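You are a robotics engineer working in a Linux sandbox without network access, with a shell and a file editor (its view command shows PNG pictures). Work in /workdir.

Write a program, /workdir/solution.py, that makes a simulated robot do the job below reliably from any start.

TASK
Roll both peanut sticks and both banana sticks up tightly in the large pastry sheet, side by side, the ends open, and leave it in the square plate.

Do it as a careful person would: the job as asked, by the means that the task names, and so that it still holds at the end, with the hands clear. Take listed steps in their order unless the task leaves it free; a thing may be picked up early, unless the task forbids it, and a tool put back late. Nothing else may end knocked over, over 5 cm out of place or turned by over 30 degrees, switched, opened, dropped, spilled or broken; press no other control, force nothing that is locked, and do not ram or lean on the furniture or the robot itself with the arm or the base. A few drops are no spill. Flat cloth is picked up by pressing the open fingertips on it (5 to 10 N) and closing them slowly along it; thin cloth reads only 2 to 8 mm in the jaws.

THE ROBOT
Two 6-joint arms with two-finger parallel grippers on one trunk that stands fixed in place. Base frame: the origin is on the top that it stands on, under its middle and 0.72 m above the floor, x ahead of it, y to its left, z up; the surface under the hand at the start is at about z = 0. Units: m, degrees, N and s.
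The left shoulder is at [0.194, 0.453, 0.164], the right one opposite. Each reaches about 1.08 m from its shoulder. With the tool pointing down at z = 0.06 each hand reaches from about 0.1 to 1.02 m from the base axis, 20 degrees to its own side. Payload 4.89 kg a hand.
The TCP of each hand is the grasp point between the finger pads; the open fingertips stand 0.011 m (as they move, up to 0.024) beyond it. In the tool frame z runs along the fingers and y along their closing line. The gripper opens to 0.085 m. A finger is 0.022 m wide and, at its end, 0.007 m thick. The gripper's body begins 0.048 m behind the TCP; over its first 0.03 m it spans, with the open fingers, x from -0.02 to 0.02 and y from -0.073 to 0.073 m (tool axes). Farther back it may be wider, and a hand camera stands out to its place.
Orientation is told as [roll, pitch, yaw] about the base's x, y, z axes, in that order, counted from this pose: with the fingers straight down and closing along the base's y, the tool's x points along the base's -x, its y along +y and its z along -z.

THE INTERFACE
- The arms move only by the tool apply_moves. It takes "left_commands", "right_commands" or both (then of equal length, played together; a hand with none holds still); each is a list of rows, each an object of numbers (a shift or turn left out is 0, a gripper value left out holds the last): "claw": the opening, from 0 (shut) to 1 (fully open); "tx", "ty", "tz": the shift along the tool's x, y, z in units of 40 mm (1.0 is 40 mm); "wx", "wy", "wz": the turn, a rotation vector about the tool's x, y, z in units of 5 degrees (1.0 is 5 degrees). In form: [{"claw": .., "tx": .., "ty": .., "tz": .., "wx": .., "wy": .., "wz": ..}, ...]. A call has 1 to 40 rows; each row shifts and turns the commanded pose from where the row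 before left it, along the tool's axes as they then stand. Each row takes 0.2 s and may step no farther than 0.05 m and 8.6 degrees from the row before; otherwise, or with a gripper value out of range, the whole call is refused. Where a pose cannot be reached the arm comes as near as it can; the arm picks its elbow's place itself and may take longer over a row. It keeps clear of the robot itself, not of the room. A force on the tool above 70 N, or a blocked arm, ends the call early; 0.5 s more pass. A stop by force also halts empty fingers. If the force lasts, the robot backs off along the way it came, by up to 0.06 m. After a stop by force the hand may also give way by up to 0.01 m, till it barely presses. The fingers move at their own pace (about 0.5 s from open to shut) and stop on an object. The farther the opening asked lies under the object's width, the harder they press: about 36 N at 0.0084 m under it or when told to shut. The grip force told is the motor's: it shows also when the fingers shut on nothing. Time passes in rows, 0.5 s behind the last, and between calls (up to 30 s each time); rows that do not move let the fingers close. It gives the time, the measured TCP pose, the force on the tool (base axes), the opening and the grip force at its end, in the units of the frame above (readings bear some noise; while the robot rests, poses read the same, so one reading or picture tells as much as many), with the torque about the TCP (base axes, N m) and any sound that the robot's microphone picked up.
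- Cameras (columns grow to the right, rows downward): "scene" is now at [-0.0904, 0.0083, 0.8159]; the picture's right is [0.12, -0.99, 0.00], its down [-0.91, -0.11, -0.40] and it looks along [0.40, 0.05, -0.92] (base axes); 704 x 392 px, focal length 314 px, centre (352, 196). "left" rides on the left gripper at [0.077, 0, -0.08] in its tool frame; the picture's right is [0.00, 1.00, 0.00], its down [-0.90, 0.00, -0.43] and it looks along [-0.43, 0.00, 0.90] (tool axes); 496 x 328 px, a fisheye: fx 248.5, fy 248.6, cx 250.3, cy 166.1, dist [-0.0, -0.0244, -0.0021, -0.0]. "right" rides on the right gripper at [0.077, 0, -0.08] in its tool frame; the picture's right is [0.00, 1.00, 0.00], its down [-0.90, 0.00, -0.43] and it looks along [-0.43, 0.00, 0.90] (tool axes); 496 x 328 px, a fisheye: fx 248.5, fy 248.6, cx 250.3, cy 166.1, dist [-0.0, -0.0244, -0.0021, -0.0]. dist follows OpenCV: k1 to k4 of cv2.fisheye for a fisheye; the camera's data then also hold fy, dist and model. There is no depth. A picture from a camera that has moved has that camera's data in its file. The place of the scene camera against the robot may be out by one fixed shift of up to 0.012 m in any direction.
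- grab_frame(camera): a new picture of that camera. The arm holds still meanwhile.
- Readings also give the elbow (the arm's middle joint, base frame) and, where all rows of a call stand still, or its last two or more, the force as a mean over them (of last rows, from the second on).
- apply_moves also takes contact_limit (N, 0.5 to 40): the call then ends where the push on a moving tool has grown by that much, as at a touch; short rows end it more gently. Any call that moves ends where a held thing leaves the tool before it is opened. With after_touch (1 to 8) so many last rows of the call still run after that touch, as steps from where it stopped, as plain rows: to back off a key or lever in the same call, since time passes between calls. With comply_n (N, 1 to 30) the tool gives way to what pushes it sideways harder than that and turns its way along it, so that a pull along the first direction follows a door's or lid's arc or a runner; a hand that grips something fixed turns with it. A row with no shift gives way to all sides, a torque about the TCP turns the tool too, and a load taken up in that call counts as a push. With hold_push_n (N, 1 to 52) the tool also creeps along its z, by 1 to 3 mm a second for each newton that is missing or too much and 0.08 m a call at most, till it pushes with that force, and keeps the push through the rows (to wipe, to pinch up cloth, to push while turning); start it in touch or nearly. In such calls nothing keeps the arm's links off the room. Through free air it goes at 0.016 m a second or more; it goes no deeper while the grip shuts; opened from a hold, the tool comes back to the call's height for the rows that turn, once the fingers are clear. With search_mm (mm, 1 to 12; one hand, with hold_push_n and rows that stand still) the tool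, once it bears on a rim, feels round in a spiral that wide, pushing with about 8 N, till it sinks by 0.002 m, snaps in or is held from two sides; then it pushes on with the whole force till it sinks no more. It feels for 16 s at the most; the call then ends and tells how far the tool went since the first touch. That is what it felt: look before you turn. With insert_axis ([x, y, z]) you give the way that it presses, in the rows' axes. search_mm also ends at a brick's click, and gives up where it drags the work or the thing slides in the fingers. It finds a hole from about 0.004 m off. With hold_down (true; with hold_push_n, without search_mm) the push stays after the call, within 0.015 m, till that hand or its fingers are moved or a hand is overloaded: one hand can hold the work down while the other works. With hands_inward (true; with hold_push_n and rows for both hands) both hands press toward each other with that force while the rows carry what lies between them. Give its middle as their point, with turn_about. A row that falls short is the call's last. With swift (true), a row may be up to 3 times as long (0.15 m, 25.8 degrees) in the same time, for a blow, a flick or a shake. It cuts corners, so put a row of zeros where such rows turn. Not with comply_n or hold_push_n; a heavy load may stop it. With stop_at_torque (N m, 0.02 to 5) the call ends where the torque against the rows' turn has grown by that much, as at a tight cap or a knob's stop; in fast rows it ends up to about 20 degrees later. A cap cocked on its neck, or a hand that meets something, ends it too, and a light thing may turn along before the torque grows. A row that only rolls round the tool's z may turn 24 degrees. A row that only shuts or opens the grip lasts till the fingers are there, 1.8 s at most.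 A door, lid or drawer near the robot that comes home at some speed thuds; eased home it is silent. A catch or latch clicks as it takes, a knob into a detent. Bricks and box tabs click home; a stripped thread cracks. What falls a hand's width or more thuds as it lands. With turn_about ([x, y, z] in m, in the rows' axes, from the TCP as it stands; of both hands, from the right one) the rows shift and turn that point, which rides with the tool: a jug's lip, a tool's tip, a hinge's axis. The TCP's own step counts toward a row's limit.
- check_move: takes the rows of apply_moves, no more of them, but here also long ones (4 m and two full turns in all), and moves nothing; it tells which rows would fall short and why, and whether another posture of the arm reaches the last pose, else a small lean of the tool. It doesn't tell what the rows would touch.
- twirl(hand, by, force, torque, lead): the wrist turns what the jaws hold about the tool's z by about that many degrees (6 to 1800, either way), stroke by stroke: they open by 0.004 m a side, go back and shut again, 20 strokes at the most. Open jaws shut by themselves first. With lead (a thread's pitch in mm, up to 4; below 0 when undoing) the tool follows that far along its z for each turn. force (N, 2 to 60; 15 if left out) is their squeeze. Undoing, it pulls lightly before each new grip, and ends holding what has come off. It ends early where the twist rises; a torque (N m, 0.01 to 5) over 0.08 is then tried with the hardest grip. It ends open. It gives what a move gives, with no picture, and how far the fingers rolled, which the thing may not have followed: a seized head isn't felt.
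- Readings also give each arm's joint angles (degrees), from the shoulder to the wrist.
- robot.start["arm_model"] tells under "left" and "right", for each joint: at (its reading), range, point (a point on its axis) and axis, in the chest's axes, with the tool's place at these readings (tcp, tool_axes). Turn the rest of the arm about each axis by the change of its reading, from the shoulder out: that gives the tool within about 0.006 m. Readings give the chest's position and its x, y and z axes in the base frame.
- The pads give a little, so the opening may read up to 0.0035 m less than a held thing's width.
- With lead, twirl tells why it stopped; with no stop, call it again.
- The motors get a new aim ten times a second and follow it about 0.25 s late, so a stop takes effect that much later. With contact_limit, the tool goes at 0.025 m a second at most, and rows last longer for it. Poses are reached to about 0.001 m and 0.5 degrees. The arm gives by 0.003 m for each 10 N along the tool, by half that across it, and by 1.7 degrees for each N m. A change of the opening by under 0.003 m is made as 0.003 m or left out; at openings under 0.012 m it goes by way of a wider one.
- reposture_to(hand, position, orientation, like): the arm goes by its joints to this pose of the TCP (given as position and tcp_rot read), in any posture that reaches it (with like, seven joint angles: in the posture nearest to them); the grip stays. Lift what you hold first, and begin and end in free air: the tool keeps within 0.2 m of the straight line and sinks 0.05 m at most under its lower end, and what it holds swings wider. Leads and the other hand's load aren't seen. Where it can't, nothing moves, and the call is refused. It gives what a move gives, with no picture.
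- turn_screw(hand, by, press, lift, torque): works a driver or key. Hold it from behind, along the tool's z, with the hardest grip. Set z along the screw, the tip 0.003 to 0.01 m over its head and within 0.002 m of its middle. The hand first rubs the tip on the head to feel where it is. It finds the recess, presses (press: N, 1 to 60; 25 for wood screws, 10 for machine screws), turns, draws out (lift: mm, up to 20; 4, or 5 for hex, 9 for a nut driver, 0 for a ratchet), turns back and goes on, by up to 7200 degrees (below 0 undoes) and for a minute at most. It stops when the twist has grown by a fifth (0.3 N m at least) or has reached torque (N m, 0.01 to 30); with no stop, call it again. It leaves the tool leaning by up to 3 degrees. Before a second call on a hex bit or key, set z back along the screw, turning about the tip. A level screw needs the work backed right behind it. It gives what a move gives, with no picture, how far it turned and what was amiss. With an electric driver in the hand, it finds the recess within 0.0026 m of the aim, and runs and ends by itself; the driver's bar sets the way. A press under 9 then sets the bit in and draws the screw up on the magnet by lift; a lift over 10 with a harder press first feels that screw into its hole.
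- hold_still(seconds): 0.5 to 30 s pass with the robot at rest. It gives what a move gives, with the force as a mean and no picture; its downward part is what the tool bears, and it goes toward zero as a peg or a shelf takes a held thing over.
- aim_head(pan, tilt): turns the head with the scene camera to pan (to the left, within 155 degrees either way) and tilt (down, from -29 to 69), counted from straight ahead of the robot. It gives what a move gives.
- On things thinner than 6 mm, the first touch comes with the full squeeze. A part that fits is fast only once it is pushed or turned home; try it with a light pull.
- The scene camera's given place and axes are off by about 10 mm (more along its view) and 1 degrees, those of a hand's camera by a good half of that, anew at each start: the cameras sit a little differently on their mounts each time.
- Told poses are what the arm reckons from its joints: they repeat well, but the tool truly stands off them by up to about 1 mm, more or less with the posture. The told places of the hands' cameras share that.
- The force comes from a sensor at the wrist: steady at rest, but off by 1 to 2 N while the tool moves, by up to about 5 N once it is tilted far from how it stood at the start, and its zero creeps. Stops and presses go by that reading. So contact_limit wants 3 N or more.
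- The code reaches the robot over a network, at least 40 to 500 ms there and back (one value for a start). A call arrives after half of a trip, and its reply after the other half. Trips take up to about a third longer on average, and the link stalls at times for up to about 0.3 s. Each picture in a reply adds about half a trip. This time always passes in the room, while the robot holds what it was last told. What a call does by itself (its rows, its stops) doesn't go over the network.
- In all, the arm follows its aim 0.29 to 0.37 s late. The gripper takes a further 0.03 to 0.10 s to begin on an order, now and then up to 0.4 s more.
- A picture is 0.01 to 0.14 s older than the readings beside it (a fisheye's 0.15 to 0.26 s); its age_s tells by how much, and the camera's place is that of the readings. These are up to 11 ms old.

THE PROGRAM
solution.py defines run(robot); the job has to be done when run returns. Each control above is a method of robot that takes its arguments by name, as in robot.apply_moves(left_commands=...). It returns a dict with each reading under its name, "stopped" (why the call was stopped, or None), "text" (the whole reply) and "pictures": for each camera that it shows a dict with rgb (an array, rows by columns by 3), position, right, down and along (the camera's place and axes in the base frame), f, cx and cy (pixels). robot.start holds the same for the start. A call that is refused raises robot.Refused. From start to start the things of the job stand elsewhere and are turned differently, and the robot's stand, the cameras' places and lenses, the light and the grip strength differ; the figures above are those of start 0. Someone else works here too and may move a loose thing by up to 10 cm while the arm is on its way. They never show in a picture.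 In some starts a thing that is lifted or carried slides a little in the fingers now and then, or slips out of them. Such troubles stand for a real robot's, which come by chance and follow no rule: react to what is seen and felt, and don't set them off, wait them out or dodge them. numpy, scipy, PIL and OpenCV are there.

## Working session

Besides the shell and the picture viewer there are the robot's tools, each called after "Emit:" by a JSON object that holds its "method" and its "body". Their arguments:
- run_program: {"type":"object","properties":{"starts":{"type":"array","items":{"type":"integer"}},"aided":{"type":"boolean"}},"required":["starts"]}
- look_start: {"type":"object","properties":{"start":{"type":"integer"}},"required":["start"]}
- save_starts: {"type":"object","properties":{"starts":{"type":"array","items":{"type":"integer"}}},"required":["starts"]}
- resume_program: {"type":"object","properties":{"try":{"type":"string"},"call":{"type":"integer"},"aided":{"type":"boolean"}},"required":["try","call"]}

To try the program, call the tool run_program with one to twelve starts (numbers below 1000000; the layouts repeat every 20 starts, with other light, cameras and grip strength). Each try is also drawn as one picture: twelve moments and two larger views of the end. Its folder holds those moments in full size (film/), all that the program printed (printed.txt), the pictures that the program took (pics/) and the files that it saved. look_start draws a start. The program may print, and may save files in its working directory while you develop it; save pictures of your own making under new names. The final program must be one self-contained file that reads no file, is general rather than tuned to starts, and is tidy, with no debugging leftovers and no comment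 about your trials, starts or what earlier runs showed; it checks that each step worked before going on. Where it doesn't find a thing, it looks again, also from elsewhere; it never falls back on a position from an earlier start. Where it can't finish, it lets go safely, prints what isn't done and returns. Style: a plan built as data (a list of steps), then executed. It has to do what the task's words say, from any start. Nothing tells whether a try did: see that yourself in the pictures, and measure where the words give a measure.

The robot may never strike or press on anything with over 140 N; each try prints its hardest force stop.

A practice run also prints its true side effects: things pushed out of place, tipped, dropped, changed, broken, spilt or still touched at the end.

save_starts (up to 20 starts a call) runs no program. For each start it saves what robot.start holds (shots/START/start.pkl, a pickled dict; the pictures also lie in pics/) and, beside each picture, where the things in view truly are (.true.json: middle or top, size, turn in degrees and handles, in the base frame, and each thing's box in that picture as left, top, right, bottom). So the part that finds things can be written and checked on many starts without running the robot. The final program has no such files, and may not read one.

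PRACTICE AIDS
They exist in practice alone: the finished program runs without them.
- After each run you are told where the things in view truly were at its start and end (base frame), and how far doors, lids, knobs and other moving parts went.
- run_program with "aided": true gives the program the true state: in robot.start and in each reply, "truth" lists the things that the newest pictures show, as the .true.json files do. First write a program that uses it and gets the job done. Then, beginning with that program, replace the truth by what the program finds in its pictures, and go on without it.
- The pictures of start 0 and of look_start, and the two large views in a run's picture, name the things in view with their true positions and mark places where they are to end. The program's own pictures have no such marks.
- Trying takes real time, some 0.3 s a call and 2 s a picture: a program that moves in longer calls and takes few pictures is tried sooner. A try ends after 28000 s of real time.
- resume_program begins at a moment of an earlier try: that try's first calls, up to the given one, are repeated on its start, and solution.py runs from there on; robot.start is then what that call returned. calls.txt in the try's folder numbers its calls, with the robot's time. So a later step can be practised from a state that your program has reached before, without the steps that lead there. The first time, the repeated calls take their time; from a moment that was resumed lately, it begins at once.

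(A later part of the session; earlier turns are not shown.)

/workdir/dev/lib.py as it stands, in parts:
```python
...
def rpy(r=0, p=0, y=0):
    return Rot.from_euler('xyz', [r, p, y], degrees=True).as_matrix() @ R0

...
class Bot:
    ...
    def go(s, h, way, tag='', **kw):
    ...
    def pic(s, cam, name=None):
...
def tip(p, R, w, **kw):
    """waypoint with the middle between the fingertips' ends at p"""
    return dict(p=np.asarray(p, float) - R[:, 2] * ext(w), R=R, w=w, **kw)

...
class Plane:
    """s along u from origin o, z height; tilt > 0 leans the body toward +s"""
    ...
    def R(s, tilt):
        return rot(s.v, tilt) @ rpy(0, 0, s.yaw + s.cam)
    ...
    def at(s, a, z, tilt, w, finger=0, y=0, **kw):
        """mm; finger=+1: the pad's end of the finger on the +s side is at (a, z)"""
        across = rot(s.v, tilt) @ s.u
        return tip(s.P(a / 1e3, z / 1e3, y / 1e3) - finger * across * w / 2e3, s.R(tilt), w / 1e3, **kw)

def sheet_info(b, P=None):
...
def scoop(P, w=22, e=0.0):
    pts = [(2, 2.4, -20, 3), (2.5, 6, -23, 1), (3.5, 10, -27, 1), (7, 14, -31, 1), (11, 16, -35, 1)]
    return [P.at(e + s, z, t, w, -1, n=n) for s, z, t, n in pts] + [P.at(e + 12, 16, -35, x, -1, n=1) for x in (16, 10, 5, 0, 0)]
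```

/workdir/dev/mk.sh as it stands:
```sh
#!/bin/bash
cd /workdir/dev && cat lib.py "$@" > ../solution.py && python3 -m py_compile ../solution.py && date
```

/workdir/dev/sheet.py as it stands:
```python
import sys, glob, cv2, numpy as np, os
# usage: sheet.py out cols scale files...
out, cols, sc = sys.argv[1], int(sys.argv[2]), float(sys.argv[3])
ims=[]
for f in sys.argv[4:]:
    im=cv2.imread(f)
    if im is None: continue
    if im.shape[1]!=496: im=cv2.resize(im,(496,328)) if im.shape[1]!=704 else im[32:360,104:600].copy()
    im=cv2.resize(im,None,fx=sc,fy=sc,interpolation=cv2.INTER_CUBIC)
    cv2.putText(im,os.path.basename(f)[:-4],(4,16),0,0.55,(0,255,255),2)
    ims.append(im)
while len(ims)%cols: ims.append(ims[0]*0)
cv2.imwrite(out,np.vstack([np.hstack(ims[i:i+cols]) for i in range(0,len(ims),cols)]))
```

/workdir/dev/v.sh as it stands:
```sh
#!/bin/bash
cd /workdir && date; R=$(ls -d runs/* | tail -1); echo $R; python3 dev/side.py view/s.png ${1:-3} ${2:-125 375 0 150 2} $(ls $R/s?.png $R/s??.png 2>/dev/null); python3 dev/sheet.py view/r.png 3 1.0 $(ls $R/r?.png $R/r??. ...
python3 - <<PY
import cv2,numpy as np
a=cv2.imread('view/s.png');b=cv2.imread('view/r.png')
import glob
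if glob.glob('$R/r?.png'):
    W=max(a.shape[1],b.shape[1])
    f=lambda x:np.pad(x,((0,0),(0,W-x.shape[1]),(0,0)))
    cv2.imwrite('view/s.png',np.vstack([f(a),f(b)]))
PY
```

```bash
cd /workdir; for f in e13 e16 e17 e18; do echo "#### $f"; cat dev/$f.py; done; cat shots/3/*.true.json | head -150
```

```text
#### e13
def run(robot):
    b = Bot(robot)
    T = robot.start['truth']
    c = np.array([0.25, 0.001, 0.008]); yaw = 0.9
    robot.aim_head(pan=60, tilt=60)
    w = 0.05
    c1 = c - dirv(yaw + 90) * 0.019
    Q = rot(UP, 90)[:2, :2]
    f = np.r_[np.linalg.solve(np.eye(2) - Q, c1[:2] - Q @ c[:2]), 0.008]
    print('pivot', f)
    R = rpy(0, 0, yaw - 93)
    b.go2([dict(p=[0.36, 0.25, 0.25], R=rpy(0, 0, -45)), tip(f + UP * 0.1, R, w)], [dict(p=[0.42, -0.35, 0.3])])
    b.go('left', [tip(f + UP * 0.006, R, w, step=0.03), tip(f - UP * 0.0005, R, w, step=0.003)], 'down')
    b.go('left', [dict(n=2)], 'press', hold_push_n=6)
    p, R = b.cmd['left']
    b.go('left', [dict(R=rot(UP, 96) @ R, n=12)], 'twist', hold_push_n=6)
    b.go('left', [tip(c + UP * 0.08, rpy(0, 0, yaw), w, step=0.03)], 'up')
    b.pic('left', 'r0'); sheet_info(b)
    C = np.array(things(b.seen, 'sheet')[0]['own_corners'])
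    o = np.argsort(C[:, 1]); eA = C[o[:2]].mean(0); eB = C[o[2:]].mean(0)
    u = unit((eB - eA) * [1, 1, 0]); th = np.degrees(np.arctan2(u[1], u[0]))
    print('A', eA, 'B', eB, 'th', th)
    stack2(b, T, eA + u * 0.084, th - 90)
    b.pic('left', 'r1'); sheet_info(b)
    P = Plane(eA, th, cam=90)
    b.go('left', [dict(p=[0.27, -0.02, 0.17], R=rpy(0, 0, 90)), dict(p=[0.25, -0.08, 0.15], R=rpy(0, 0, 180)), P.at(-8, 40, -35, 20, -1)], 'over A')
    b.pic('left', 'r2')
    way = observer(b, 'right', eA + u * 0.07, 200)
    reach(b, 'right', way, 'obs')
    b.go('right', way, 'observer')
    b.pic('right', 's0')
#### e16
def run(robot):
    b = Bot(robot)
    P = Plane([0.2505, -0.116], 90, cam=90)
    def look(n):
        b.pic('right', 's' + n); sheet_info(b, P)
    b.go('left', [P.at(20, 65, -10, 39, step=0.02), P.at(85, 60, 0, 39, step=0.03), P.at(85, 44, 0, 39, step=0.01)], 'over')
    b.go('left', [P.at(85, 11.5, 0, 39, step=0.01), dict(n=2)], 'down')
    look('0')
    b.go('left', [P.at(85, 11.5, 0, 35, n=1), P.at(85, 11.5, 0, 31.5, n=2)], 'square')
    look('1')
    b.go('left', [P.at(85, 11.5, 0, 39, n=2), P.at(85, 60, 0, 39, step=0.015), P.at(10, 60, -10, 22), P.at(-6, 30, -20, 22, -1), P.at(-5, 8, -20, 22, -1, step=0.02)], 'leave')
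    b.go('left', [P.at(-5, 2.3, -20, 22, -1, n=2)] + scoop(P), 'scoop')
    look('2')
    a = 68; r = 56
    way = [P.at(a - r * np.cos(np.radians(t)), 9 + r * np.sin(np.radians(t)), -35 + (t - 7) * 0.5, 0, n=1) for t in (15, 27, 39, 51, 63, 75, 88)]
    b.go('left', way, 'arc')
    look('3'); b.pic('left', 'r3')
    r = 26
    way = [P.at(a + r * np.sin(np.radians(t)), 41 + r * np.cos(np.radians(t)), 6 + t * 0.4, 0, n=1) for t in (15, 30, 45, 60, 72)]
    b.go('left', way, 'over')
    look('4'); b.pic('left', 'r4')
#### e17
def run(robot):
    b = Bot(robot)
    P = Plane([0.2505, -0.116], 90, cam=90)
    def look(n):
        b.pic('right', 's' + n); sheet_info(b, P)
    b.go('left', [P.at(93, 49.5, 35, 7, 1, n=1), P.at(93, 49.5, 35, 14, 1, n=1), P.at(83, 57, 20, 28, -1, n=2), P.at(84, 54, 0, 40, -1, n=3)], 'open')
    look('0')
    b.go('left', [P.at(88, 44.5, 0, 40, -1, n=2), P.at(106, 44.5, 0, 40, -1, n=4), P.at(104, 52, 0, 40, -1, n=1)], 'iron')
    look('1')
    Q = Plane([0.2505, -0.116], 90, cam=-90)
    b.go('left', [P.at(83, 70, 0, 46, n=2), dict(R=rpy(0, 0, -90), deg=23), dict(Q.at(83, 70, 0, 46), deg=23)], 'turn')
    look('2')
    b.go('left', [Q.at(83, 45, 0, 46, n=2), Q.at(83, 12, 0, 46, step=0.01), Q.at(84.5, 12, 0, 38, n=2), Q.at(84.5, 12, 0, 33, n=3)], 'grip')
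    look('3')
    # turn about the middle of what is left flat
    o = np.array([0.25, 0.001, 0.0125])
    way = []
    t0 = Q.P(0.0845, 0.0125)
    for k in np.linspace(0, 1, 24)[1:]:
        ang = -180 * k
        off = rot(UP, ang) @ np.array([0, -1, 0]) * (np.linalg.norm((t0 - o)[:2]) * (1 - k) + 0.045 * k)
        way.append(tip(o + off, rpy(0, 0, ang), 0.033, n=1))
    b.go('left', way, 'half turn')
    look('4')
    b.go('left', [tip([0.25, -0.116 + 0.1135, 0.0125], rpy(0, 0, -180), 0.033, step=0.008)], 'push')
    look('5')
    b.go('left', [tip([0.25, -0.116 + 0.1135, 0.012], rpy(0, 0, -180), 0.033, n=1), tip([0.25, -0.116 + 0.1135, 0.012], rpy(0, 0, -180), 0.042, n=2), tip([0.25, -0.116 + 0.1135, 0.08], rpy(0, 0, -180), 0.042, step=0.015)], 'release')
    look('6'); b.pic('left', 'r6')
#### e18
def run(robot):
    b = Bot(robot)
    P = Plane([0.2505, -0.116], 90, cam=90)
    def look(n):
        b.pic('right', 's' + n); sheet_info(b, P)
    b.go('left', [P.at(83, 54, 0, 46, n=2), P.at(83, 12, 0, 46, step=0.012), P.at(85.5, 12, 0, 38, n=2), P.at(85.5 + 27, 12, 0, 38, step=0.005)], 'push')
    look('0')
    b.go('left', [P.at(111, 12, 0, 42, n=1), P.at(111, 60, 0, 42, step=0.016)], 'up')
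    b.go('right', observer(b, 'right', [0.25, 0.045], 215, dist=0.16)[1:], 'observer')
    b.pic('left', 'r0'); sheet_info(b, P)
    C = np.array(things(b.seen, 'sheet')[0]['own_corners'])
    eB = C[2:].mean(0)
    Q = Plane(eB, -90, cam=-90)
    w = 40
    b.go('left', [Q.at(-3, 40, -10, w, -1), Q.at(-3, 12, -10, w, -1, step=0.015), Q.at(-3, 4.5, -10, w, -1, n=2)], 'down')
    look('1'); b.pic('left', 'r1')
    b.go('left', [Q.at(2.3, 4.5, -10, w, -1, n=2), Q.at(3, 8.5, -11, w, -1, n=1), Q.at(4.5, 12.5, -12, w, -1, n=1)], 'scoop')
    look('2')
    b.go('left', [Q.at(7, 16, -13, w, -1, n=1), Q.at(10.5, 19, -14, w, -1, n=1)], 'scoop')
    look('3'); b.pic('left', 'r3')
    b.go('left', [Q.at(11, 19.5, -14, x, -1, n=1) for x in (32, 24, 17, 11, 5, 0, 0)], 'shut')
    look('4'); b.pic('left', 'r4')cat: 'shots/3/*.true.json': No such file or directory
```

View /workdir/start0/pics/000_scene.png

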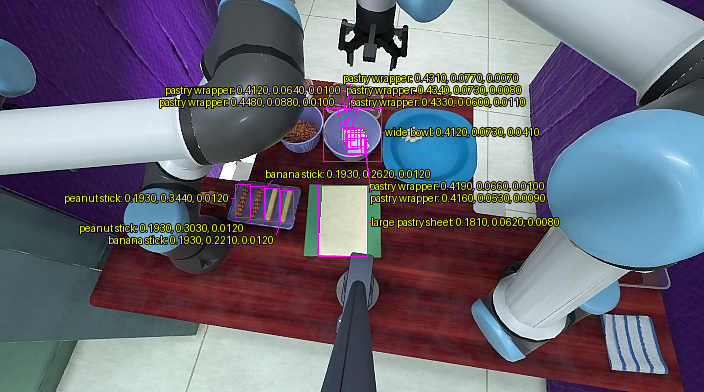

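```bash
cd /workdir; ls shots/3 shots/3/pics; python3 - <<'E'
import json,glob
for f in sorted(glob.glob('shots/3/**/*.true.json',recursive=True)):
    d=json.load(open(f))
    print(f)
    for t in (d['things'] if isinstance(d,dict) else d):
        if 'wrapper' in t['name']: continue
        print('  ',t)
    if isinstance(d,dict): print({k:v for k,v in d.items() if k!='things'})
E
ls runs/018_start3; cat runs/018_start3/printed.txt | cut -c1-250 | tail -30
```

```text
shots/3:
pics
start.pkl

shots/3/pics:
000_left.json
000_left.png
000_left.true.json
000_right.json
000_right.png
000_right.true.json
000_scene.json
000_scene.png
000_scene.true.json
shots/3/pics/000_left.true.json
   {'name': 'plate', 'top': [0.48, -0.201, 0.004], 'size': [0.137, 0.137], 'yaw': 90.0}
   {'name': 'large pastry sheet', 'centre': [0.25, 0.001, 0.008], 'corners': [[0.15, 0.062, 0.008], [0.152, -0.063, 0.008], [0.35, -0.06, 0.008], [0.348, 0.065, 0.008]], 'top_z': 0.008, 'own_corners': [[0.15, 0.062, 0.008], [0.152, -0.063, 0.008], [0.35, -0.06, 0.008], [0.348, 0.065, 0.008]], 'lies_open': 1.0, 'box': [4, -38, 107, 92]}
   {'name': 'peanut stick', 'centre': [0.235, 0.275, 0.012], 'size': [0.095, 0.016, 0.016], 'yaw': 3.0, 'tilt': 0, 'foot_top_z': [0.004, 0.02], 'box': [150, -43, 185, 14]}
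   {'name': 'peanut stick', 'centre': [0.237, 0.234, 0.012], 'size': [0.095, 0.016, 0.016], 'yaw': 3.0, 'tilt': 0, 'foot_top_z': [0.004, 0.02], 'box': [125, -39, 163, 19]}
   {'name': 'banana stick', 'centre': [0.24, 0.193, 0.012], 'size': [0.095, 0.016, 0.016], 'yaw': 3.0, 'tilt': 0, 'foot_top_z': [0.004, 0.02], 'box': [102, -33, 144, 26]}
   {'name': 'banana stick', 'centre': [0.242, 0.152, 0.012], 'size': [0.095, 0.016, 0.016], 'yaw': 3.0, 'tilt': 0, 'foot_top_z': [0.004, 0.02], 'box': [82, -27, 125, 33]}
   {'name': 'wide bowl', 'centre': [0.462, 0.023, 0.041], 'size': [0.158, 0.158, 0.082], 'yaw': 90.0, 'tilt': 0, 'foot_top_z': [0.0, 0.082], 'box': [17, 83, 82, 177]}
   {'name': 'peanut roll', 'centre': [0.538, -0.141, 0.011], 'size': [0.048, 0.01, 0.01], 'yaw': 126.0, 'tilt': 24, 'foot_top_z': [0.003, 0.02], 'box': [27, 159, 30, 166]}
   {'name': 'peanut roll', 'centre': [0.53, -0.147, 0.009], 'size': [0.065, 0.011, 0.01], 'yaw': 123.0, 'tilt': 0, 'foot_top_z': [0.004, 0.014], 'box': [24, 156, 28, 164]}
   {'name': 'peanut roll', 'centre': [0.521, -0.154, 0.009], 'size': [0.059, 0.011, 0.011], 'yaw': 123.0, 'tilt': 0, 'foot_top_z': [0.004, 0.015], 'box': [21, 151, 26, 161]}
   {'name': 'peanut roll', 'centre': [0.619, 0.031, 0.009], 'size': [0.046, 0.012, 0.011], 'yaw': 106.0, 'tilt': 0, 'foot_top_z': [0.003, 0.014], 'box': [76, 187, 91, 196]}
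{'time_s': 0.0}
shots/3/pics/000_right.true.json
   {'name': 'plate', 'top': [0.48, -0.201, 0.004], 'size': [0.137, 0.137], 'yaw': 90.0}
   {'name': 'large pastry sheet', 'centre': [0.25, 0.001, 0.008], 'corners': [[0.15, 0.062, 0.008], [0.152, -0.063, 0.008], [0.35, -0.06, 0.008], [0.348, 0.065, 0.008]], 'top_z': 0.008, 'own_corners': [[0.15, 0.062, 0.008], [0.152, -0.063, 0.008], [0.35, -0.06, 0.008], [0.348, 0.065, 0.008]], 'lies_open': 1.0, 'box': [247, -103, 360, -11]}
   {'name': 'peanut stick', 'centre': [0.235, 0.275, 0.012], 'size': [0.095, 0.016, 0.016], 'yaw': 3.0, 'tilt': 0, 'foot_top_z': [0.004, 0.02], 'box': [400, -67, 461, -1]}
   {'name': 'peanut stick', 'centre': [0.237, 0.234, 0.012], 'size': [0.095, 0.016, 0.016], 'yaw': 3.0, 'tilt': 0, 'foot_top_z': [0.004, 0.02], 'box': [385, -73, 446, -9]}
   {'name': 'banana stick', 'centre': [0.24, 0.193, 0.012], 'size': [0.095, 0.016, 0.016], 'yaw': 3.0, 'tilt': 0, 'foot_top_z': [0.004, 0.02], 'box': [370, -78, 427, -18]}
   {'name': 'banana stick', 'centre': [0.242, 0.152, 0.012], 'size': [0.095, 0.016, 0.016], 'yaw': 3.0, 'tilt': 0, 'foot_top_z': [0.004, 0.02], 'box': [353, -83, 406, -27]}
   {'name': 'wide bowl', 'centre': [0.462, 0.023, 0.041], 'size': [0.158, 0.158, 0.082], 'yaw': 90.0, 'tilt': 0, 'foot_top_z': [0.0, 0.082], 'box': [250, -18, 388, 118]}
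   {'name': 'peanut roll', 'centre': [0.538, -0.141, 0.011], 'size': [0.048, 0.01, 0.01], 'yaw': 126.0, 'tilt': 24, 'foot_top_z': [0.003, 0.02], 'box': [184, 89, 208, 111]}
   {'name': 'peanut roll', 'centre': [0.53, -0.147, 0.009], 'size': [0.065, 0.011, 0.01], 'yaw': 123.0, 'tilt': 0, 'foot_top_z': [0.004, 0.014], 'box': [174, 79, 207, 109]}
   {'name': 'peanut roll', 'centre': [0.521, -0.154, 0.009], 'size': [0.059, 0.011, 0.011], 'yaw': 123.0, 'tilt': 0, 'foot_top_z': [0.004, 0.015], 'box': [169, 75, 200, 102]}
   {'name': 'peanut roll', 'centre': [0.619, 0.031, 0.009], 'size': [0.046, 0.012, 0.011], 'yaw': 106.0, 'tilt': 0, 'foot_top_z': [0.003, 0.014], 'box': [291, 141, 320, 154]}
{'time_s': 0.0}
shots/3/pics/000_scene.true.json
   {'name': 'plate', 'top': [0.48, -0.201, 0.004], 'size': [0.137, 0.137], 'yaw': 90.0}
   {'name': 'large pastry sheet', 'centre': [0.25, 0.001, 0.008], 'corners': [[0.15, 0.062, 0.008], [0.152, -0.063, 0.008], [0.35, -0.06, 0.008], [0.348, 0.065, 0.008]], 'top_z': 0.008, 'own_corners': [[0.15, 0.062, 0.008], [0.152, -0.063, 0.008], [0.35, -0.06, 0.008], [0.348, 0.065, 0.008]], 'lies_open': 1.0, 'box': [337, 191, 380, 252]}
   {'name': 'peanut stick', 'centre': [0.235, 0.275, 0.012], 'size': [0.095, 0.016, 0.016], 'yaw': 3.0, 'tilt': 0, 'foot_top_z': [0.004, 0.02], 'box': [267, 204, 276, 233]}
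   {'name': 'peanut stick', 'centre': [0.237, 0.234, 0.012], 'size': [0.095, 0.016, 0.016], 'yaw': 3.0, 'tilt': 0, 'foot_top_z': [0.004, 0.02], 'box': [280, 204, 289, 233]}
   {'name': 'banana stick', 'centre': [0.24, 0.193, 0.012], 'size': [0.095, 0.016, 0.016], 'yaw': 3.0, 'tilt': 0, 'foot_top_z': [0.004, 0.02], 'box': [294, 205, 302, 233]}
   {'name': 'banana stick', 'centre': [0.242, 0.152, 0.012], 'size': [0.095, 0.016, 0.016], 'yaw': 3.0, 'tilt': 0, 'foot_top_z': [0.004, 0.02], 'box': [307, 205, 315, 233]}
   {'name': 'wide bowl', 'centre': [0.462, 0.023, 0.041], 'size': [0.158, 0.158, 0.082], 'yaw': 90.0, 'tilt': 0, 'foot_top_z': [0.0, 0.082], 'box': [331, 130, 382, 176]}
   {'name': 'peanut roll', 'centre': [0.538, -0.141, 0.011], 'size': [0.048, 0.01, 0.01], 'yaw': 126.0, 'tilt': 24, 'foot_top_z': [0.003, 0.02], 'box': [398, 143, 408, 150]}
   {'name': 'peanut roll', 'centre': [0.53, -0.147, 0.009], 'size': [0.065, 0.011, 0.01], 'yaw': 123.0, 'tilt': 0, 'foot_top_z': [0.004, 0.014], 'box': [398, 144, 413, 154]}
   {'name': 'peanut roll', 'centre': [0.521, -0.154, 0.009], 'size': [0.059, 0.011, 0.011], 'yaw': 123.0, 'tilt': 0, 'foot_top_z': [0.004, 0.015], 'box': [401, 147, 414, 155]}
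   {'name': 'peanut roll', 'centre': [0.619, 0.031, 0.009], 'size': [0.046, 0.012, 0.011], 'yaw': 106.0, 'tilt': 0, 'foot_top_z': [0.003, 0.014], 'box': [350, 125, 362, 129]}
{'time_s': 0.0}
calls.txt
film
film.png
pics
printed.txt
r6.pkl
r6.png
s0.pkl
s0.png
s1.pkl
s1.png
s2.pkl
s2.png
s3.pkl
s3.png
s4.pkl
s4.png
s5.pkl
s5.png
s6.pkl
s6.png
solution.py
[1] open left rows=7 t=71.2 real=16.5 p=[ 0.2503 -0.0122  0.0768] err=[-0.2 -0.2  0.2] rot=[0.1, 0.0, -179.8] F=[0.4, -0.7, 0.1] T=[0.1, 0.06, -0.01] w=0.04 gf=0.0 
    sheet [[100, 62, 41], [101, -60, 40], [198, -62, 8], [198, 63, 8]] top 0.047 open 0.72
     [('p', 94, 0, 33, 0.0, 0), ('p', 77, -1, 33, 0.0, 0), ('b', 94, 2, 17, 0.0, 0), ('b', 77, 1, 17, 0.0, 0)]
[3] iron left rows=7 t=73.5 real=17.9 p=[0.2506 0.0081 0.0748] err=[0.1 0.1 0.2] rot=[0.1, 0.1, -179.8] F=[0.2, -0.4, -0.2] T=[0.04, 0.04, -0.01] w=0.04 gf=0.0 
    sheet [[104, 62, 39], [104, -60, 39], [198, -62, 8], [198, 63, 8]] top 0.046 open 0.7
     [('p', 94, 0, 33, 0.0, 0), ('p', 77, -1, 33, 0.0, 0), ('b', 93, 2, 17, 0.0, 0), ('b', 77, 1, 17, 0.0, 0)]
[5] turn left rows=10 t=76.3 real=5.2 p=[ 0.2502 -0.0334  0.0915] err=[-0.3 -0.4 -0.2] rot=[-0.1, 0.2, 0.1] F=[-0.2, -0.2, -0.3] T=[0.03, -0.03, 0.01] w=0.0459 gf=0.1 
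    sheet [[104, 62, 39], [104, -60, 39], [198, -62, 8], [198, 63, 8]] top 0.046 open 0.7
     [('p', 94, 0, 33, 0.0, 0), ('p', 77, -1, 33, 0.0, 0), ('b', 93, 2, 17, 0.0, 0), ('b', 77, 1, 17, 0.0, 0)]
[7] grip left rows=11 t=79.5 real=27.2 p=[ 0.2504 -0.0316  0.035 ] err=[-0.1 -0.1 -0.4] rot=[0.0, 0.3, -0.1] F=[0.1, -0.3, -0.3] T=[0.08, 0.01, 0.0] w=0.0337 gf=2.1 
    sheet [[105, 61, 38], [104, -60, 38], [198, -62, 8], [198, 63, 8]] top 0.046 open 0.68
     [('p', 93, 0, 33, 0.0, 0), ('p', 77, -1, 33, 0.0, 0), ('b', 93, 2, 17, 0.0, 0), ('b', 77, 1, 17, 0.0, 0)]
[9] half turn left rows=23 t=85.0 real=71.9 p=[0.2503 0.0456 0.0357] err=[ 0.3 -0.4 -0.2] rot=[-0.3, -0.2, 179.9] F=[-0.9, -0.1, -0.6] T=[0.01, -0.09, -0.01] w=0.0337 gf=1.6 
    sheet [[146, -62, 39], [143, 59, 40], [45, 29, 8], [81, -92, 8]] top 0.048 open 0.66
     [('p', 153, 2, 33, 180.0, 1), ('p', 169, 1, 36, 180.0, 1), ('b', 153, 0, 17, 180.0, 1), ('b', 169, 1, 19, 180.0, 1)]
[11] push left rows=7 t=87.3 real=30.2 p=[ 0.2496 -0.0026  0.0355] err=[-0.4 -0.1 -0.4] rot=[-0.4, -0.2, 180.0] F=[0.1, -0.3, -0.3] T=[0.05, 0.02, 0.0] w=0.0337 gf=1.8 
    sheet [[101, -60, 34], [97, 60, 40], [24, 23, 8], [67, -93, 15]] top 0.049 open 0.56
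     [('p', 105, 3, 33, 180.0, 1), ('p', 121, 2, 36, 180.0, 1), ('b', 105, 1, 17, 180.0, 1), ('b', 121, 1, 20, 180.0, 2)]
[13] release left rows=8 t=89.8 real=23.1 p=[ 0.2497 -0.0025  0.1026] err=[-0.3  0.   0.3] rot=[-0.2, -0.1, 180.0] F=[0.0, -0.6, -0.1] T=[0.08, 0.0, -0.01] w=0.0425 gf=0.1 
    sheet [[101, -58, 28], [95, 59, 39], [24, 23, 8], [67, -93, 14]] top 0.047 open 0.57
     [('p', 105, 3, 33, 180.0, 0), ('p', 122, 2, 33, 180.0, 0), ('b', 105, 1, 17, 180.0, 0), ('b', 122, 2, 17, 180.0, 0)]
```

```bash
cd /workdir; python3 dev/side.py view/s.png 3 125 375 0 150 2 $(ls runs/017_start3/s?.png runs/018_start3/s[01].png); cat dev/side.py
```

```text
import sys, cv2, numpy as np, os
# side.py out cols x0 x1 y0 y1 scale files (pictures are turned upright)
out, cols = sys.argv[1], int(sys.argv[2]); x0,x1,y0,y1=map(int,sys.argv[3:7]); sc=float(sys.argv[7])
ims=[]
for f in sys.argv[8:]:
    im=cv2.imread(f)
    if im is None: continue
    im=im[::-1,::-1][y0:y1,x0:x1]
    im=cv2.resize(im,None,fx=sc,fy=sc,interpolation=cv2.INTER_CUBIC)
    cv2.putText(im,os.path.basename(f)[:-4],(4,16),0,0.55,(0,255,255),2)
    ims.append(im)
while len(ims)%cols: ims.append(ims[0]*0)
cv2.imwrite(out,np.vstack([np.hstack(ims[i:i+cols]) for i in range(0,len(ims),cols)]))
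```

View /workdir/view/s.png

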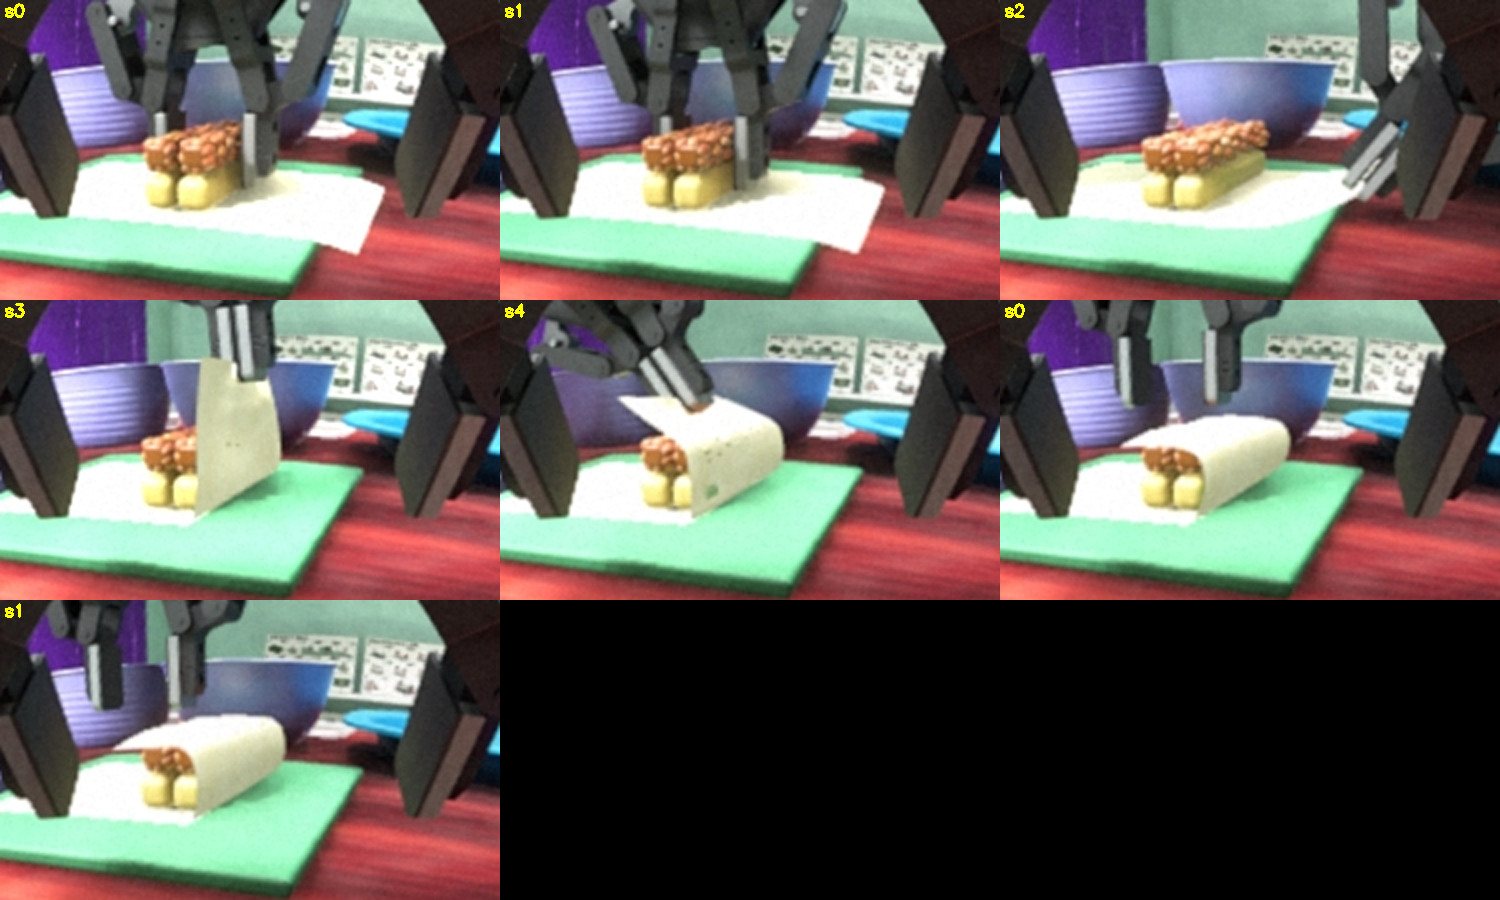

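```bash
cd /workdir/dev; cat > e19.py <<'E'
def run(robot):
    b = Bot(robot)
    P = Plane([0.2505, -0.116], 90, cam=90)
    Q = Plane([0.2505, -0.116], 90, cam=-90)
    def look(n):
        b.pic('right', 's' + n); sheet_info(b, P)
    b.go('left', [P.at(83, 75, 0, 46, n=2), dict(R=rpy(0, 0, -90), deg=23), dict(Q.at(83, 75, 0, 46), deg=23)], 'turn')
    g = 31
    b.go('left', [Q.at(83, 45, 0, 46, n=2), Q.at(83, 12, 0, 46, step=0.012), Q.at(84.5, 12, 0, 38, n=1), Q.at(84.5, 12, 0, g, n=3)], 'grip')
    look('0')
    b.go('left', [Q.at(86, 20, 0, g, n=1), Q.at(100, 60, 0, g, n=2)], 'lift')
    look('1')
    b.go('left', [Q.at(100, 160, 0, g, n=4)], 'lift')
    look('2')
    b.go('left', [dict(tip(P.P(0.05, 0.16), rpy(0, 0, -90), g / 1e3), n=5), P.at(-17, 160, 0, g, n=5)], 'turn')
    look('3')
    # corner (foot of the wall) is 16 mm to the +s side of the middle, 3 mm under the tips
    way = [P.at(-17, 137, 0, g, n=1)]
    for t in (85, 75, 62, 49, 36):
        way.append(P.at(15 + 112 * np.cos(np.radians(t)) - 16, 12 + 112 * np.sin(np.radians(t)), 0, g, n=1))
    b.go('left', way, 'lay')
    look('4')
    way = [P.at(15 + 112 * np.cos(np.radians(t)) - 16, 12 + 112 * np.sin(np.radians(t)), 0, g, n=1) for t in (24, 13, 5)]
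    b.go('left', way + [P.at(113, 15, 0, g, n=1), P.at(114, 12, 0, g, n=1)], 'lay')
    look('5')
    b.go('left', [P.at(114, 12, 0, 40, n=2), P.at(114, 60, 0, 40, step=0.016)], 'release')
    look('6'); b.pic('left', 'r6')
E
./mk.sh e19.py
```

```text
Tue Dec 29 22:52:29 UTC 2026
```

Emit:
{"method": "resume_program", "body": {"try": "018_start3", "call": 38, "aided": true}}

```text
start 3: the program crashed; ended at 81 s after 8 calls; force stops 0; side effects: peanutstick is still touched; bananastick is still touched; big wrapper is still touched; picture: runs/020_start3/film.png
truly, at the start (base frame, m): plate top [0.48, -0.201, 0.004], turned 90.0 degrees; large pastry sheet middle [0.25, 0.001, 0.008], its own corners [[0.15, 0.062, 0.008], [0.152, -0.063, 0.008], [0.35, -0.06, 0.008], [0.348, 0.065, 0.008]], 100% lying open; peanut stick middle [0.235, 0.275, 0.012], turned 3.0 degrees; peanut stick middle [0.237, 0.234, 0.012], turned 3.0 degrees; banana stick middle [0.24, 0.193, 0.012], turned 3.0 degrees; banana stick middle [0.242, 0.152, 0.012], turned 3.0 degrees; wide bowl middle [0.462, 0.023, 0.041], turned 90.0 degrees; peanut roll middle [0.538, -0.141, 0.011], turned 126.0 degrees; pastry wrapper middle [0.483, 0.01, 0.011], its own corners [[0.51, -0.009, 0.022], [0.496, 0.035, 0.009], [0.455, 0.027, 0.008], [0.466, -0.011, 0.01]], 100% lying open; peanut roll middle [0.53, -0.147, 0.009], turned 123.0 degrees; pastry wrapper middle [0.475, -0.001, 0.008], its own corners [[0.499, -0.017, 0.019], [0.501, 0.021, 0.006], [0.445, 0.015, 0.005], [0.454, -0.022, 0.01]], 100% lying open; pastry wrapper middle [0.48, 0.016, 0.009], its own corners [[0.514, -0.002, 0.023], [0.493, 0.041, 0.008], [0.448, 0.034, 0.006], [0.462, -0.008, 0.008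]], 100% lying open; peanut roll middle [0.521, -0.154, 0.009], turned 123.0 degrees; pastry wrapper middle [0.498, 0.038, 0.01], its own corners [[0.517, 0.018, 0.02], [0.508, 0.061, 0.027], [0.481, 0.057, 0.004], [0.481, 0.012, 0.004]], 93% lying open; pastry wrapper middle [0.484, 0.023, 0.008], its own corners [[0.517, 0.007, 0.022], [0.499, 0.046, 0.011], [0.452, 0.038, 0.006], [0.464, -0.001, 0.008]], 100% lying open; peanut roll middle [0.619, 0.031, 0.009], turned 106.0 degrees
truly, at the end (base frame, m): plate top [0.48, -0.201, 0.004], turned 90.0 degrees; large pastry sheet middle [0.25, -0.028, 0.123], its own corners [[0.19, 0.005, 0.187], [0.311, 0.005, 0.187], [0.312, -0.032, 0.026], [0.187, -0.036, 0.028]], 20% lying open; peanut stick middle [0.251, -0.006, 0.182], turned 0.0 degrees; banana stick middle [0.249, -0.006, 0.165], turned 0.0 degrees; rolling board middle [0.25, 0.001, 0.004], turned -89.0 degrees; wide bowl middle [0.462, 0.023, 0.041], turned 90.0 degrees; filling tray middle [0.239, 0.213, 0.006], turned -87.0 degrees; ribbed bowl middle [0.47, 0.179, 0.041], turned 90.0 degrees; square plate middle [0.48, -0.201, 0.018], turned 90.0 degrees; peanut roll middle [0.514, -0.165, 0.009], turned 123.0 degrees; peanut roll middle [0.521, -0.154, 0.009], turned 123.0 degrees; container lid middle [0.636, 0.037, 0.003], turned 88.0 degrees
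[1] turn left rows=10 t=74.0 real=2.9 p=[ 0.2505 -0.0337  0.0962] err=[ 0.  -0.7 -0.5] rot=[0.1, 0.1, -0.1] F=[0.2, 0.4, 0.0] T=[-0.05, 0.03, -0.01] w=0.0459 gf=0.0 
[2] grip left rows=9 t=77.0 real=27.1 p=[ 0.2503 -0.0312  0.0355] err=[-0.2  0.3 -0.1] rot=[0.1, 0.2, -0.3] F=[0.6, -0.2, -1.0] T=[0.03, 0.08, 0.0] w=0.0329 gf=7.6 
    sheet [[105, 61, 39], [104, -60, 39], [198, -62, 8], [198, 63, 8]] top 0.048 open 0.68
     [('p', 93, 0, 34, 0.0, 0), ('p', 77, -1, 34, 0.0, 0), ('b', 93, 2, 18, 0.0, 0), ('b', 77, 2, 17, 0.0, 1)]
[4] lift left rows=3 t=78.5 real=15.1 p=[ 0.2504 -0.0156  0.0835] err=[-0.1  0.4 -0.1] rot=[0.1, 0.1, -0.3] F=[-0.2, -0.7, -1.0] T=[0.1, -0.03, -0.01] w=0.0329 gf=7.0 
    sheet [[121, 61, 87], [120, -60, 87], [195, -62, 8], [196, 63, 8]] top 0.095 open 0.59
     [('p', 109, 0, 82, 0.0, 0), ('p', 93, -1, 82, 0.0, 0), ('b', 109, 2, 65, 0.0, 0), ('b', 93, 2, 65, 0.0, 0)]
[6] lift left rows=4 t=80.2 real=16.9 p=[ 0.2502 -0.0151  0.1835] err=[-0.3  0.9 -0.1] rot=[0.1, 0.1, -0.3] F=[0.3, -0.1, -1.5] T=[0.02, 0.04, -0.01] w=0.0329 gf=7.5 
    sheet [[121, 61, 187], [121, -60, 187], [96, -61, 27], [94, 64, 28]] top 0.195 open 0.2
     [('p', 110, 0, 182, 0.0, 0), ('b', 110, 2, 165, 0.0, 0)]
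Traceback (most recent call last):
  File "solution.py", line 186, in run
    b.go('left', [dict(tip(P.P(0.05, 0.16), rpy(0, 0, -90), g / 1e3), n=5), P.at(-17, 160, 0, g, n=5)], 'turn')
    ~~~~^^^^^^^^^^^^^^^^^^^^^^^^^^^^^^^^^^^^^^^^^^^^^^^^^^^^^^^^^^^^^^^^^^^^^^^^^^^^^^^^^^^^^^^^^^^^^^^^^^^^^^^
  File "solution.py", line 59, in go
    s.last = s.r.apply_moves(**{h + '_commands': rows[i:i + 40]}, **kw)
             ~~~~~~~~~~~~~~~^^^^^^^^^^^^^^^^^^^^^^^^^^^^^^^^^^^^^^^^^^^
Refused: row 1 steps farther than a row can; nothing moved
```

```bash
cd /workdir/dev; python3 - <<'E'
s=open('e19.py').read()
s=s.replace("g = 31\n","g = 32\n")
s=s.replace("[dict(tip(P.P(0.05, 0.16), rpy(0, 0, -90), g / 1e3), n=5), P.at(-17, 160, 0, g, n=5)]","[dict(R=rpy(0, 0, -90), n=5), dict(R=P.R(0), n=5), P.at(-17, 160, 0, g, n=4)]")
open('e19.py','w').write(s)
E
./mk.sh e19.py
```

```text
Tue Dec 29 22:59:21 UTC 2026
```

Emit:
{"method": "resume_program", "body": {"try": "018_start3", "call": 38, "aided": true}}

```text
start 3: the program ran to its end; ended at 91 s after 16 calls; force stops 0; side effects: none; picture: runs/021_start3/film.png
truly, at the start (base frame, m): plate top [0.48, -0.201, 0.004], turned 90.0 degrees; large pastry sheet middle [0.25, 0.001, 0.008], its own corners [[0.15, 0.062, 0.008], [0.152, -0.063, 0.008], [0.35, -0.06, 0.008], [0.348, 0.065, 0.008]], 100% lying open; peanut stick middle [0.235, 0.275, 0.012], turned 3.0 degrees; peanut stick middle [0.237, 0.234, 0.012], turned 3.0 degrees; banana stick middle [0.24, 0.193, 0.012], turned 3.0 degrees; banana stick middle [0.242, 0.152, 0.012], turned 3.0 degrees; wide bowl middle [0.462, 0.023, 0.041], turned 90.0 degrees; peanut roll middle [0.538, -0.141, 0.011], turned 126.0 degrees; pastry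 wrapper middle [0.483, 0.01, 0.011], its own corners [[0.51, -0.009, 0.022], [0.496, 0.035, 0.009], [0.455, 0.027, 0.008], [0.466, -0.011, 0.01]], 100% lying open; peanut roll middle [0.53, -0.147, 0.009], turned 123.0 degrees; pastry wrapper middle [0.475, -0.001, 0.008], its own corners [[0.499, -0.017, 0.019], [0.501, 0.021, 0.006], [0.445, 0.015, 0.005], [0.454, -0.022, 0.01]], 100% lying open; pastry wrapper middle [0.48, 0.016, 0.009], its own corners [[0.514, -0.002, 0.023], [0.493, 0.041, 0.008], [0.448, 0.034, 0.006], [0.462, -0.008, 0.008]], 100% lying open; peanut roll middle [0.521, -0.154, 0.009], turned 123.0 degrees; pastry wrapper middle [0.498, 0.038, 0.01], its own corners [[0.517, 0.018, 0.02], [0.508, 0.061, 0.027], [0.481, 0.057, 0.004], [0.481, 0.012, 0.004]], 93% lying open; pastry wrapper middle [0.484, 0.023, 0.008], its own corners [[0.517, 0.007, 0.022], [0.499, 0.046, 0.011], [0.452, 0.038, 0.006], [0.464, -0.001, 0.008]], 100% lying open; peanut roll middle [0.619, 0.031, 0.009], turned 106.0 degrees
truly, at the end (base frame, m): plate top [0.48, -0.201, 0.004], turned 90.0 degrees; large pastry sheet middle [0.252, -0.028, 0.018], its own corners [[0.312, -0.023, 0.037], [0.191, -0.023, 0.039], [0.189, -0.109, 0.008], [0.314, -0.109, 0.007]], 68% lying open; peanut stick middle [0.248, -0.011, 0.033], turned 180.0 degrees; peanut stick middle [0.248, 0.006, 0.033], turned 180.0 degrees; banana stick middle [0.251, -0.011, 0.017], turned -180.0 degrees; banana stick middle [0.25, 0.006, 0.017], turned -180.0 degrees; rolling board middle [0.25, 0.001, 0.004], turned -89.0 degrees; wide bowl middle [0.462, 0.023, 0.041], turned 90.0 degrees; pastry wrapper middle [0.462, 0.014, 0.01], its own corners [[0.491, 0.004, 0.012], [0.475, 0.04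, 0.008], [0.436, 0.027, 0.006], [0.453, -0.016, 0.01]], 100% lying open; pastry wrapper middle [0.462, 0.018, 0.009], its own corners [[0.487, 0.001, 0.011], [0.484, 0.044, 0.006], [0.439, 0.032, 0.006], [0.437, -0.007, 0.006]], 100% lying open; filling tray middle [0.239, 0.213, 0.006], turned -87.0 degrees; pastry wrapper middle [0.481, 0.027, 0.007], its own corners [[0.516, 0.016, 0.02], [0.495, 0.056, 0.012], [0.445, 0.035, 0.005], [0.463, 0.0, 0.008]], 100% lying open; pastry wrapper middle [0.498, 0.038, 0.01], its own corners [[0.517, 0.018, 0.02], [0.508, 0.061, 0.027], [0.481, 0.057, 0.004], [0.481, 0.012, 0.004]], 93% lying open; ribbed bowl middle [0.47, 0.179, 0.041], turned 90.0 degrees; square plate middle [0.48, -0.201, 0.018], turned 90.0 degrees; peanut roll middle [0.514, -0.165, 0.009], turned 123.0 degrees
 real=25.0 p=[ 0.25   -0.0315  0.0344] err=[-0.5  0.  -1.1] rot=[0.2, 0.2, -0.1] F=[0.2, -0.6, -0.5] T=[0.08, 0.02, 0.01] w=0.0333 gf=4.6 
    sheet [[104, 61, 39], [104, -60, 39], [198, -62, 8], [198, 63, 8]] top 0.047 open 0.68
     [('p', 93, 0, 34, 0.0, 0), ('p', 77, -1, 34, 0.0, 0), ('b', 93, 2, 17, 0.0, 1), ('b', 77, 1, 18, 0.0, 1)]
[4] lift left rows=3 t=78.6 real=16.0 p=[ 0.2511 -0.0158  0.0839] err=[0.6 0.2 0.4] rot=[-0.2, -0.2, -0.1] F=[0.2, -0.3, -1.3] T=[0.05, 0.02, -0.02] w=0.0333 gf=4.2 
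    sheet [[120, 60, 87], [120, -61, 88], [196, -63, 8], [194, 62, 8]] top 0.096 open 0.59
     [('p', 109, -1, 83, 0.0, 1), ('p', 93, -2, 83, 0.0, 1), ('b', 109, 1, 66, 0.0, 1), ('b', 93, 0, 67, 0.0, 1)]
[6] lift left rows=4 t=80.3 real=16.5 p=[ 0.2505 -0.0153  0.1833] err=[ 0.   0.7 -0.2] rot=[-0.1, -0.2, -0.1] F=[-0.5, -0.1, -1.4] T=[0.01, -0.08, -0.02] w=0.0333 gf=3.7 
    sheet [[120, 61, 187], [120, -60, 188], [92, -64, 28], [93, 61, 27]] top 0.196 open 0.19
     [('p', 109, -1, 182, 0.0, 1), ('b', 109, 1, 166, 0.0, 1)]
[8] turn left rows=14 t=84.9 real=44.7 p=[ 0.2504 -0.1327  0.1847] err=[-0.1  0.3  1.2] rot=[0.1, 0.2, -179.9] F=[-0.4, 0.5, -1.1] T=[-0.06, -0.04, 0.0] w=0.0333 gf=4.7 
    sheet [[-37, -62, 188], [-36, 59, 190], [2, 62, 29], [7, -64, 29]] top 0.197 open 0.2
     [('p', -25, 2, 183, 180.0, 1), ('b', -26, -1, 167, -180.0, 1)]
[10] lay left rows=6 t=87.0 real=21.7 p=[ 0.251  -0.0265  0.1015] err=[ 0.5 -0.1  0.1] rot=[0.2, 0.1, -179.9] F=[-0.4, -0.2, -0.4] T=[0.03, -0.07, 0.0] w=0.0333 gf=4.7 
    sheet [[70, -62, 105], [71, 58, 106], [7, 62, 8], [7, -64, 7]] top 0.114 open 0.54
     [('p', 81, 2, 100, 180.0, 1), ('p', 97, 2, 101, 180.0, 1), ('b', 81, 0, 84, -180.0, 1), ('b', 97, 0, 85, -180.0, 1)]
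[12] lay left rows=5 t=88.9 real=19.4 p=[ 0.2507 -0.0016  0.0356] err=[0.2 0.4 0.1] rot=[0.1, 0.1, -179.9] F=[0.2, -0.6, -0.3] T=[0.1, 0.03, 0.01] w=0.0333 gf=4.6 
    sheet [[94, -61, 38], [95, 60, 41], [7, 62, 8], [7, -64, 7]] top 0.048 open 0.67
     [('p', 106, 3, 34, 180.0, 1), ('p', 122, 3, 35, 180.0, 1), ('b', 106, 0, 18, -180.0, 1), ('b', 122, 1, 19, -180.0, 1)]
[14] release left rows=5 t=90.9 real=13.9 p=[ 0.2508 -0.0015  0.0824] err=[ 0.3  0.5 -0.2] rot=[-0.1, -0.2, -179.9] F=[0.4, -0.4, -0.3] T=[0.05, 0.06, -0.01] w=0.04 gf=0.1 
    sheet [[93, -61, 37], [93, 60, 39], [7, 62, 8], [7, -64, 7]] top 0.047 open 0.68
     [('p', 105, 3, 33, 180.0, 0), ('p', 122, 3, 33, 180.0, 0), ('b', 105, 0, 17, -180.0, 0), ('b', 122, 1, 17, -180.0, 0)]
```

```bash
cd /workdir; dev/v.sh 4 "100 400 0 200 1.3"
```

```text
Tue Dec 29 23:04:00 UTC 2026
runs/021_start3
```

View /workdir/view/s.png

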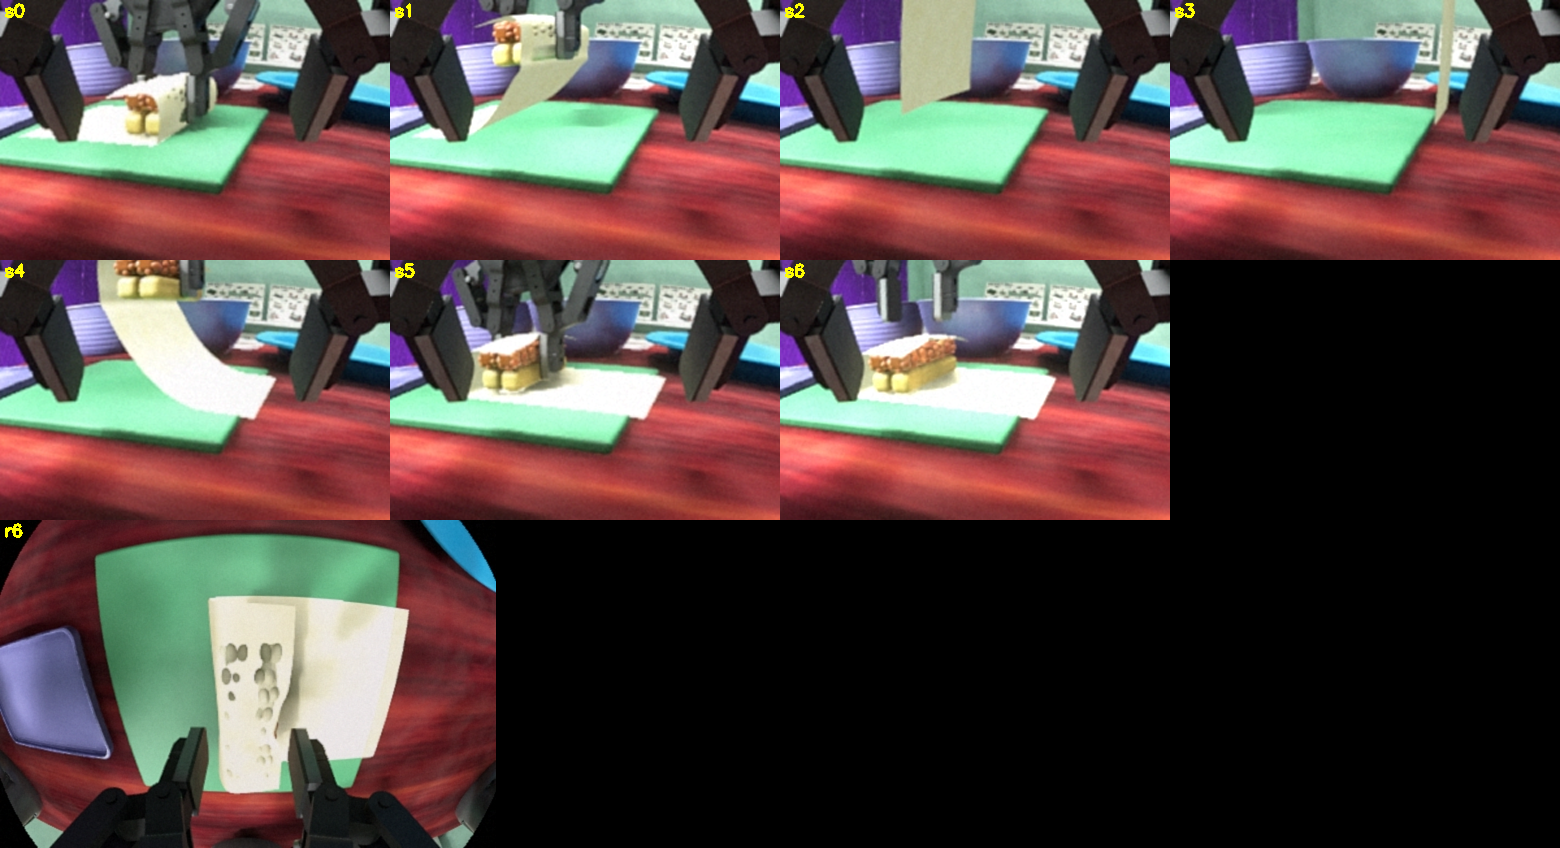

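```bash
cd /workdir/dev; tail -3 ../runs/021_start3/calls.txt; cat > e20.py <<'E'
def run(robot):
    b = Bot(robot)
    P = Plane([0.2505, -0.116], 90, cam=90)
    def look(n):
        b.pic('right', 's' + n); sheet_info(b, P)
    e = 7
    b.go('left', [P.at(20, 60, -10, 22), P.at(e - 6, 30, -20, 22, -1), P.at(e - 5, 8, -20, 22, -1, step=0.02)], 'leave')
    b.go('left', [P.at(e - 5, 2.3, -20, 22, -1, n=2)] + scoop(P, e=e), 'scoop')
    look('0')
    a = 97; r = 81
    way = [P.at(a - r * np.cos(np.radians(t)), 9 + r * np.sin(np.radians(t)), -35 + (t - 7) * 0.45, 0, n=1) for t in (15, 27, 39, 51, 63, 75, 88)]
    b.go('left', way, 'arc')
    look('1')
    r = 49
    way = [P.at(a + r * np.sin(np.radians(t)), 42 + r * np.cos(np.radians(t)), 2 + t * 0.35, 0, n=1) for t in (15, 30, 45, 60, 72, 84)]
    b.go('left', way, 'over')
    look('2'); b.pic('left', 'r2')
    s0 = a + r
    b.go('left', [P.at(s0, 47, 31, 7, 1, n=1), P.at(s0, 47, 31, 14, 1, n=1), P.at(s0 - 6, 57, 16, 28, -1, n=2), P.at(s0 - 6, 60, 0, 40, -1, n=3)], 'open')
    look('3')
    b.go('left', [P.at(116, 60, 0, 46, n=2), P.at(116, 12, 0, 46, step=0.01)], 'straddle')
    look('4')
    b.go('left', [P.at(114, 12, 0, 40, n=1), P.at(114, 12, 0, 34.5, n=3)], 'grip')
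    look('5')
    b.go('left', [P.at(114, 45, 0, 34.5, n=2)], 'lift')
    look('6'); b.pic('left', 'r6')
E
./mk.sh e20.py
```

```text
52 90.9 s apply_moves
53 91.0 s grab_frame
54 91.2 s grab_frame
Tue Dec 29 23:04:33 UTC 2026
```

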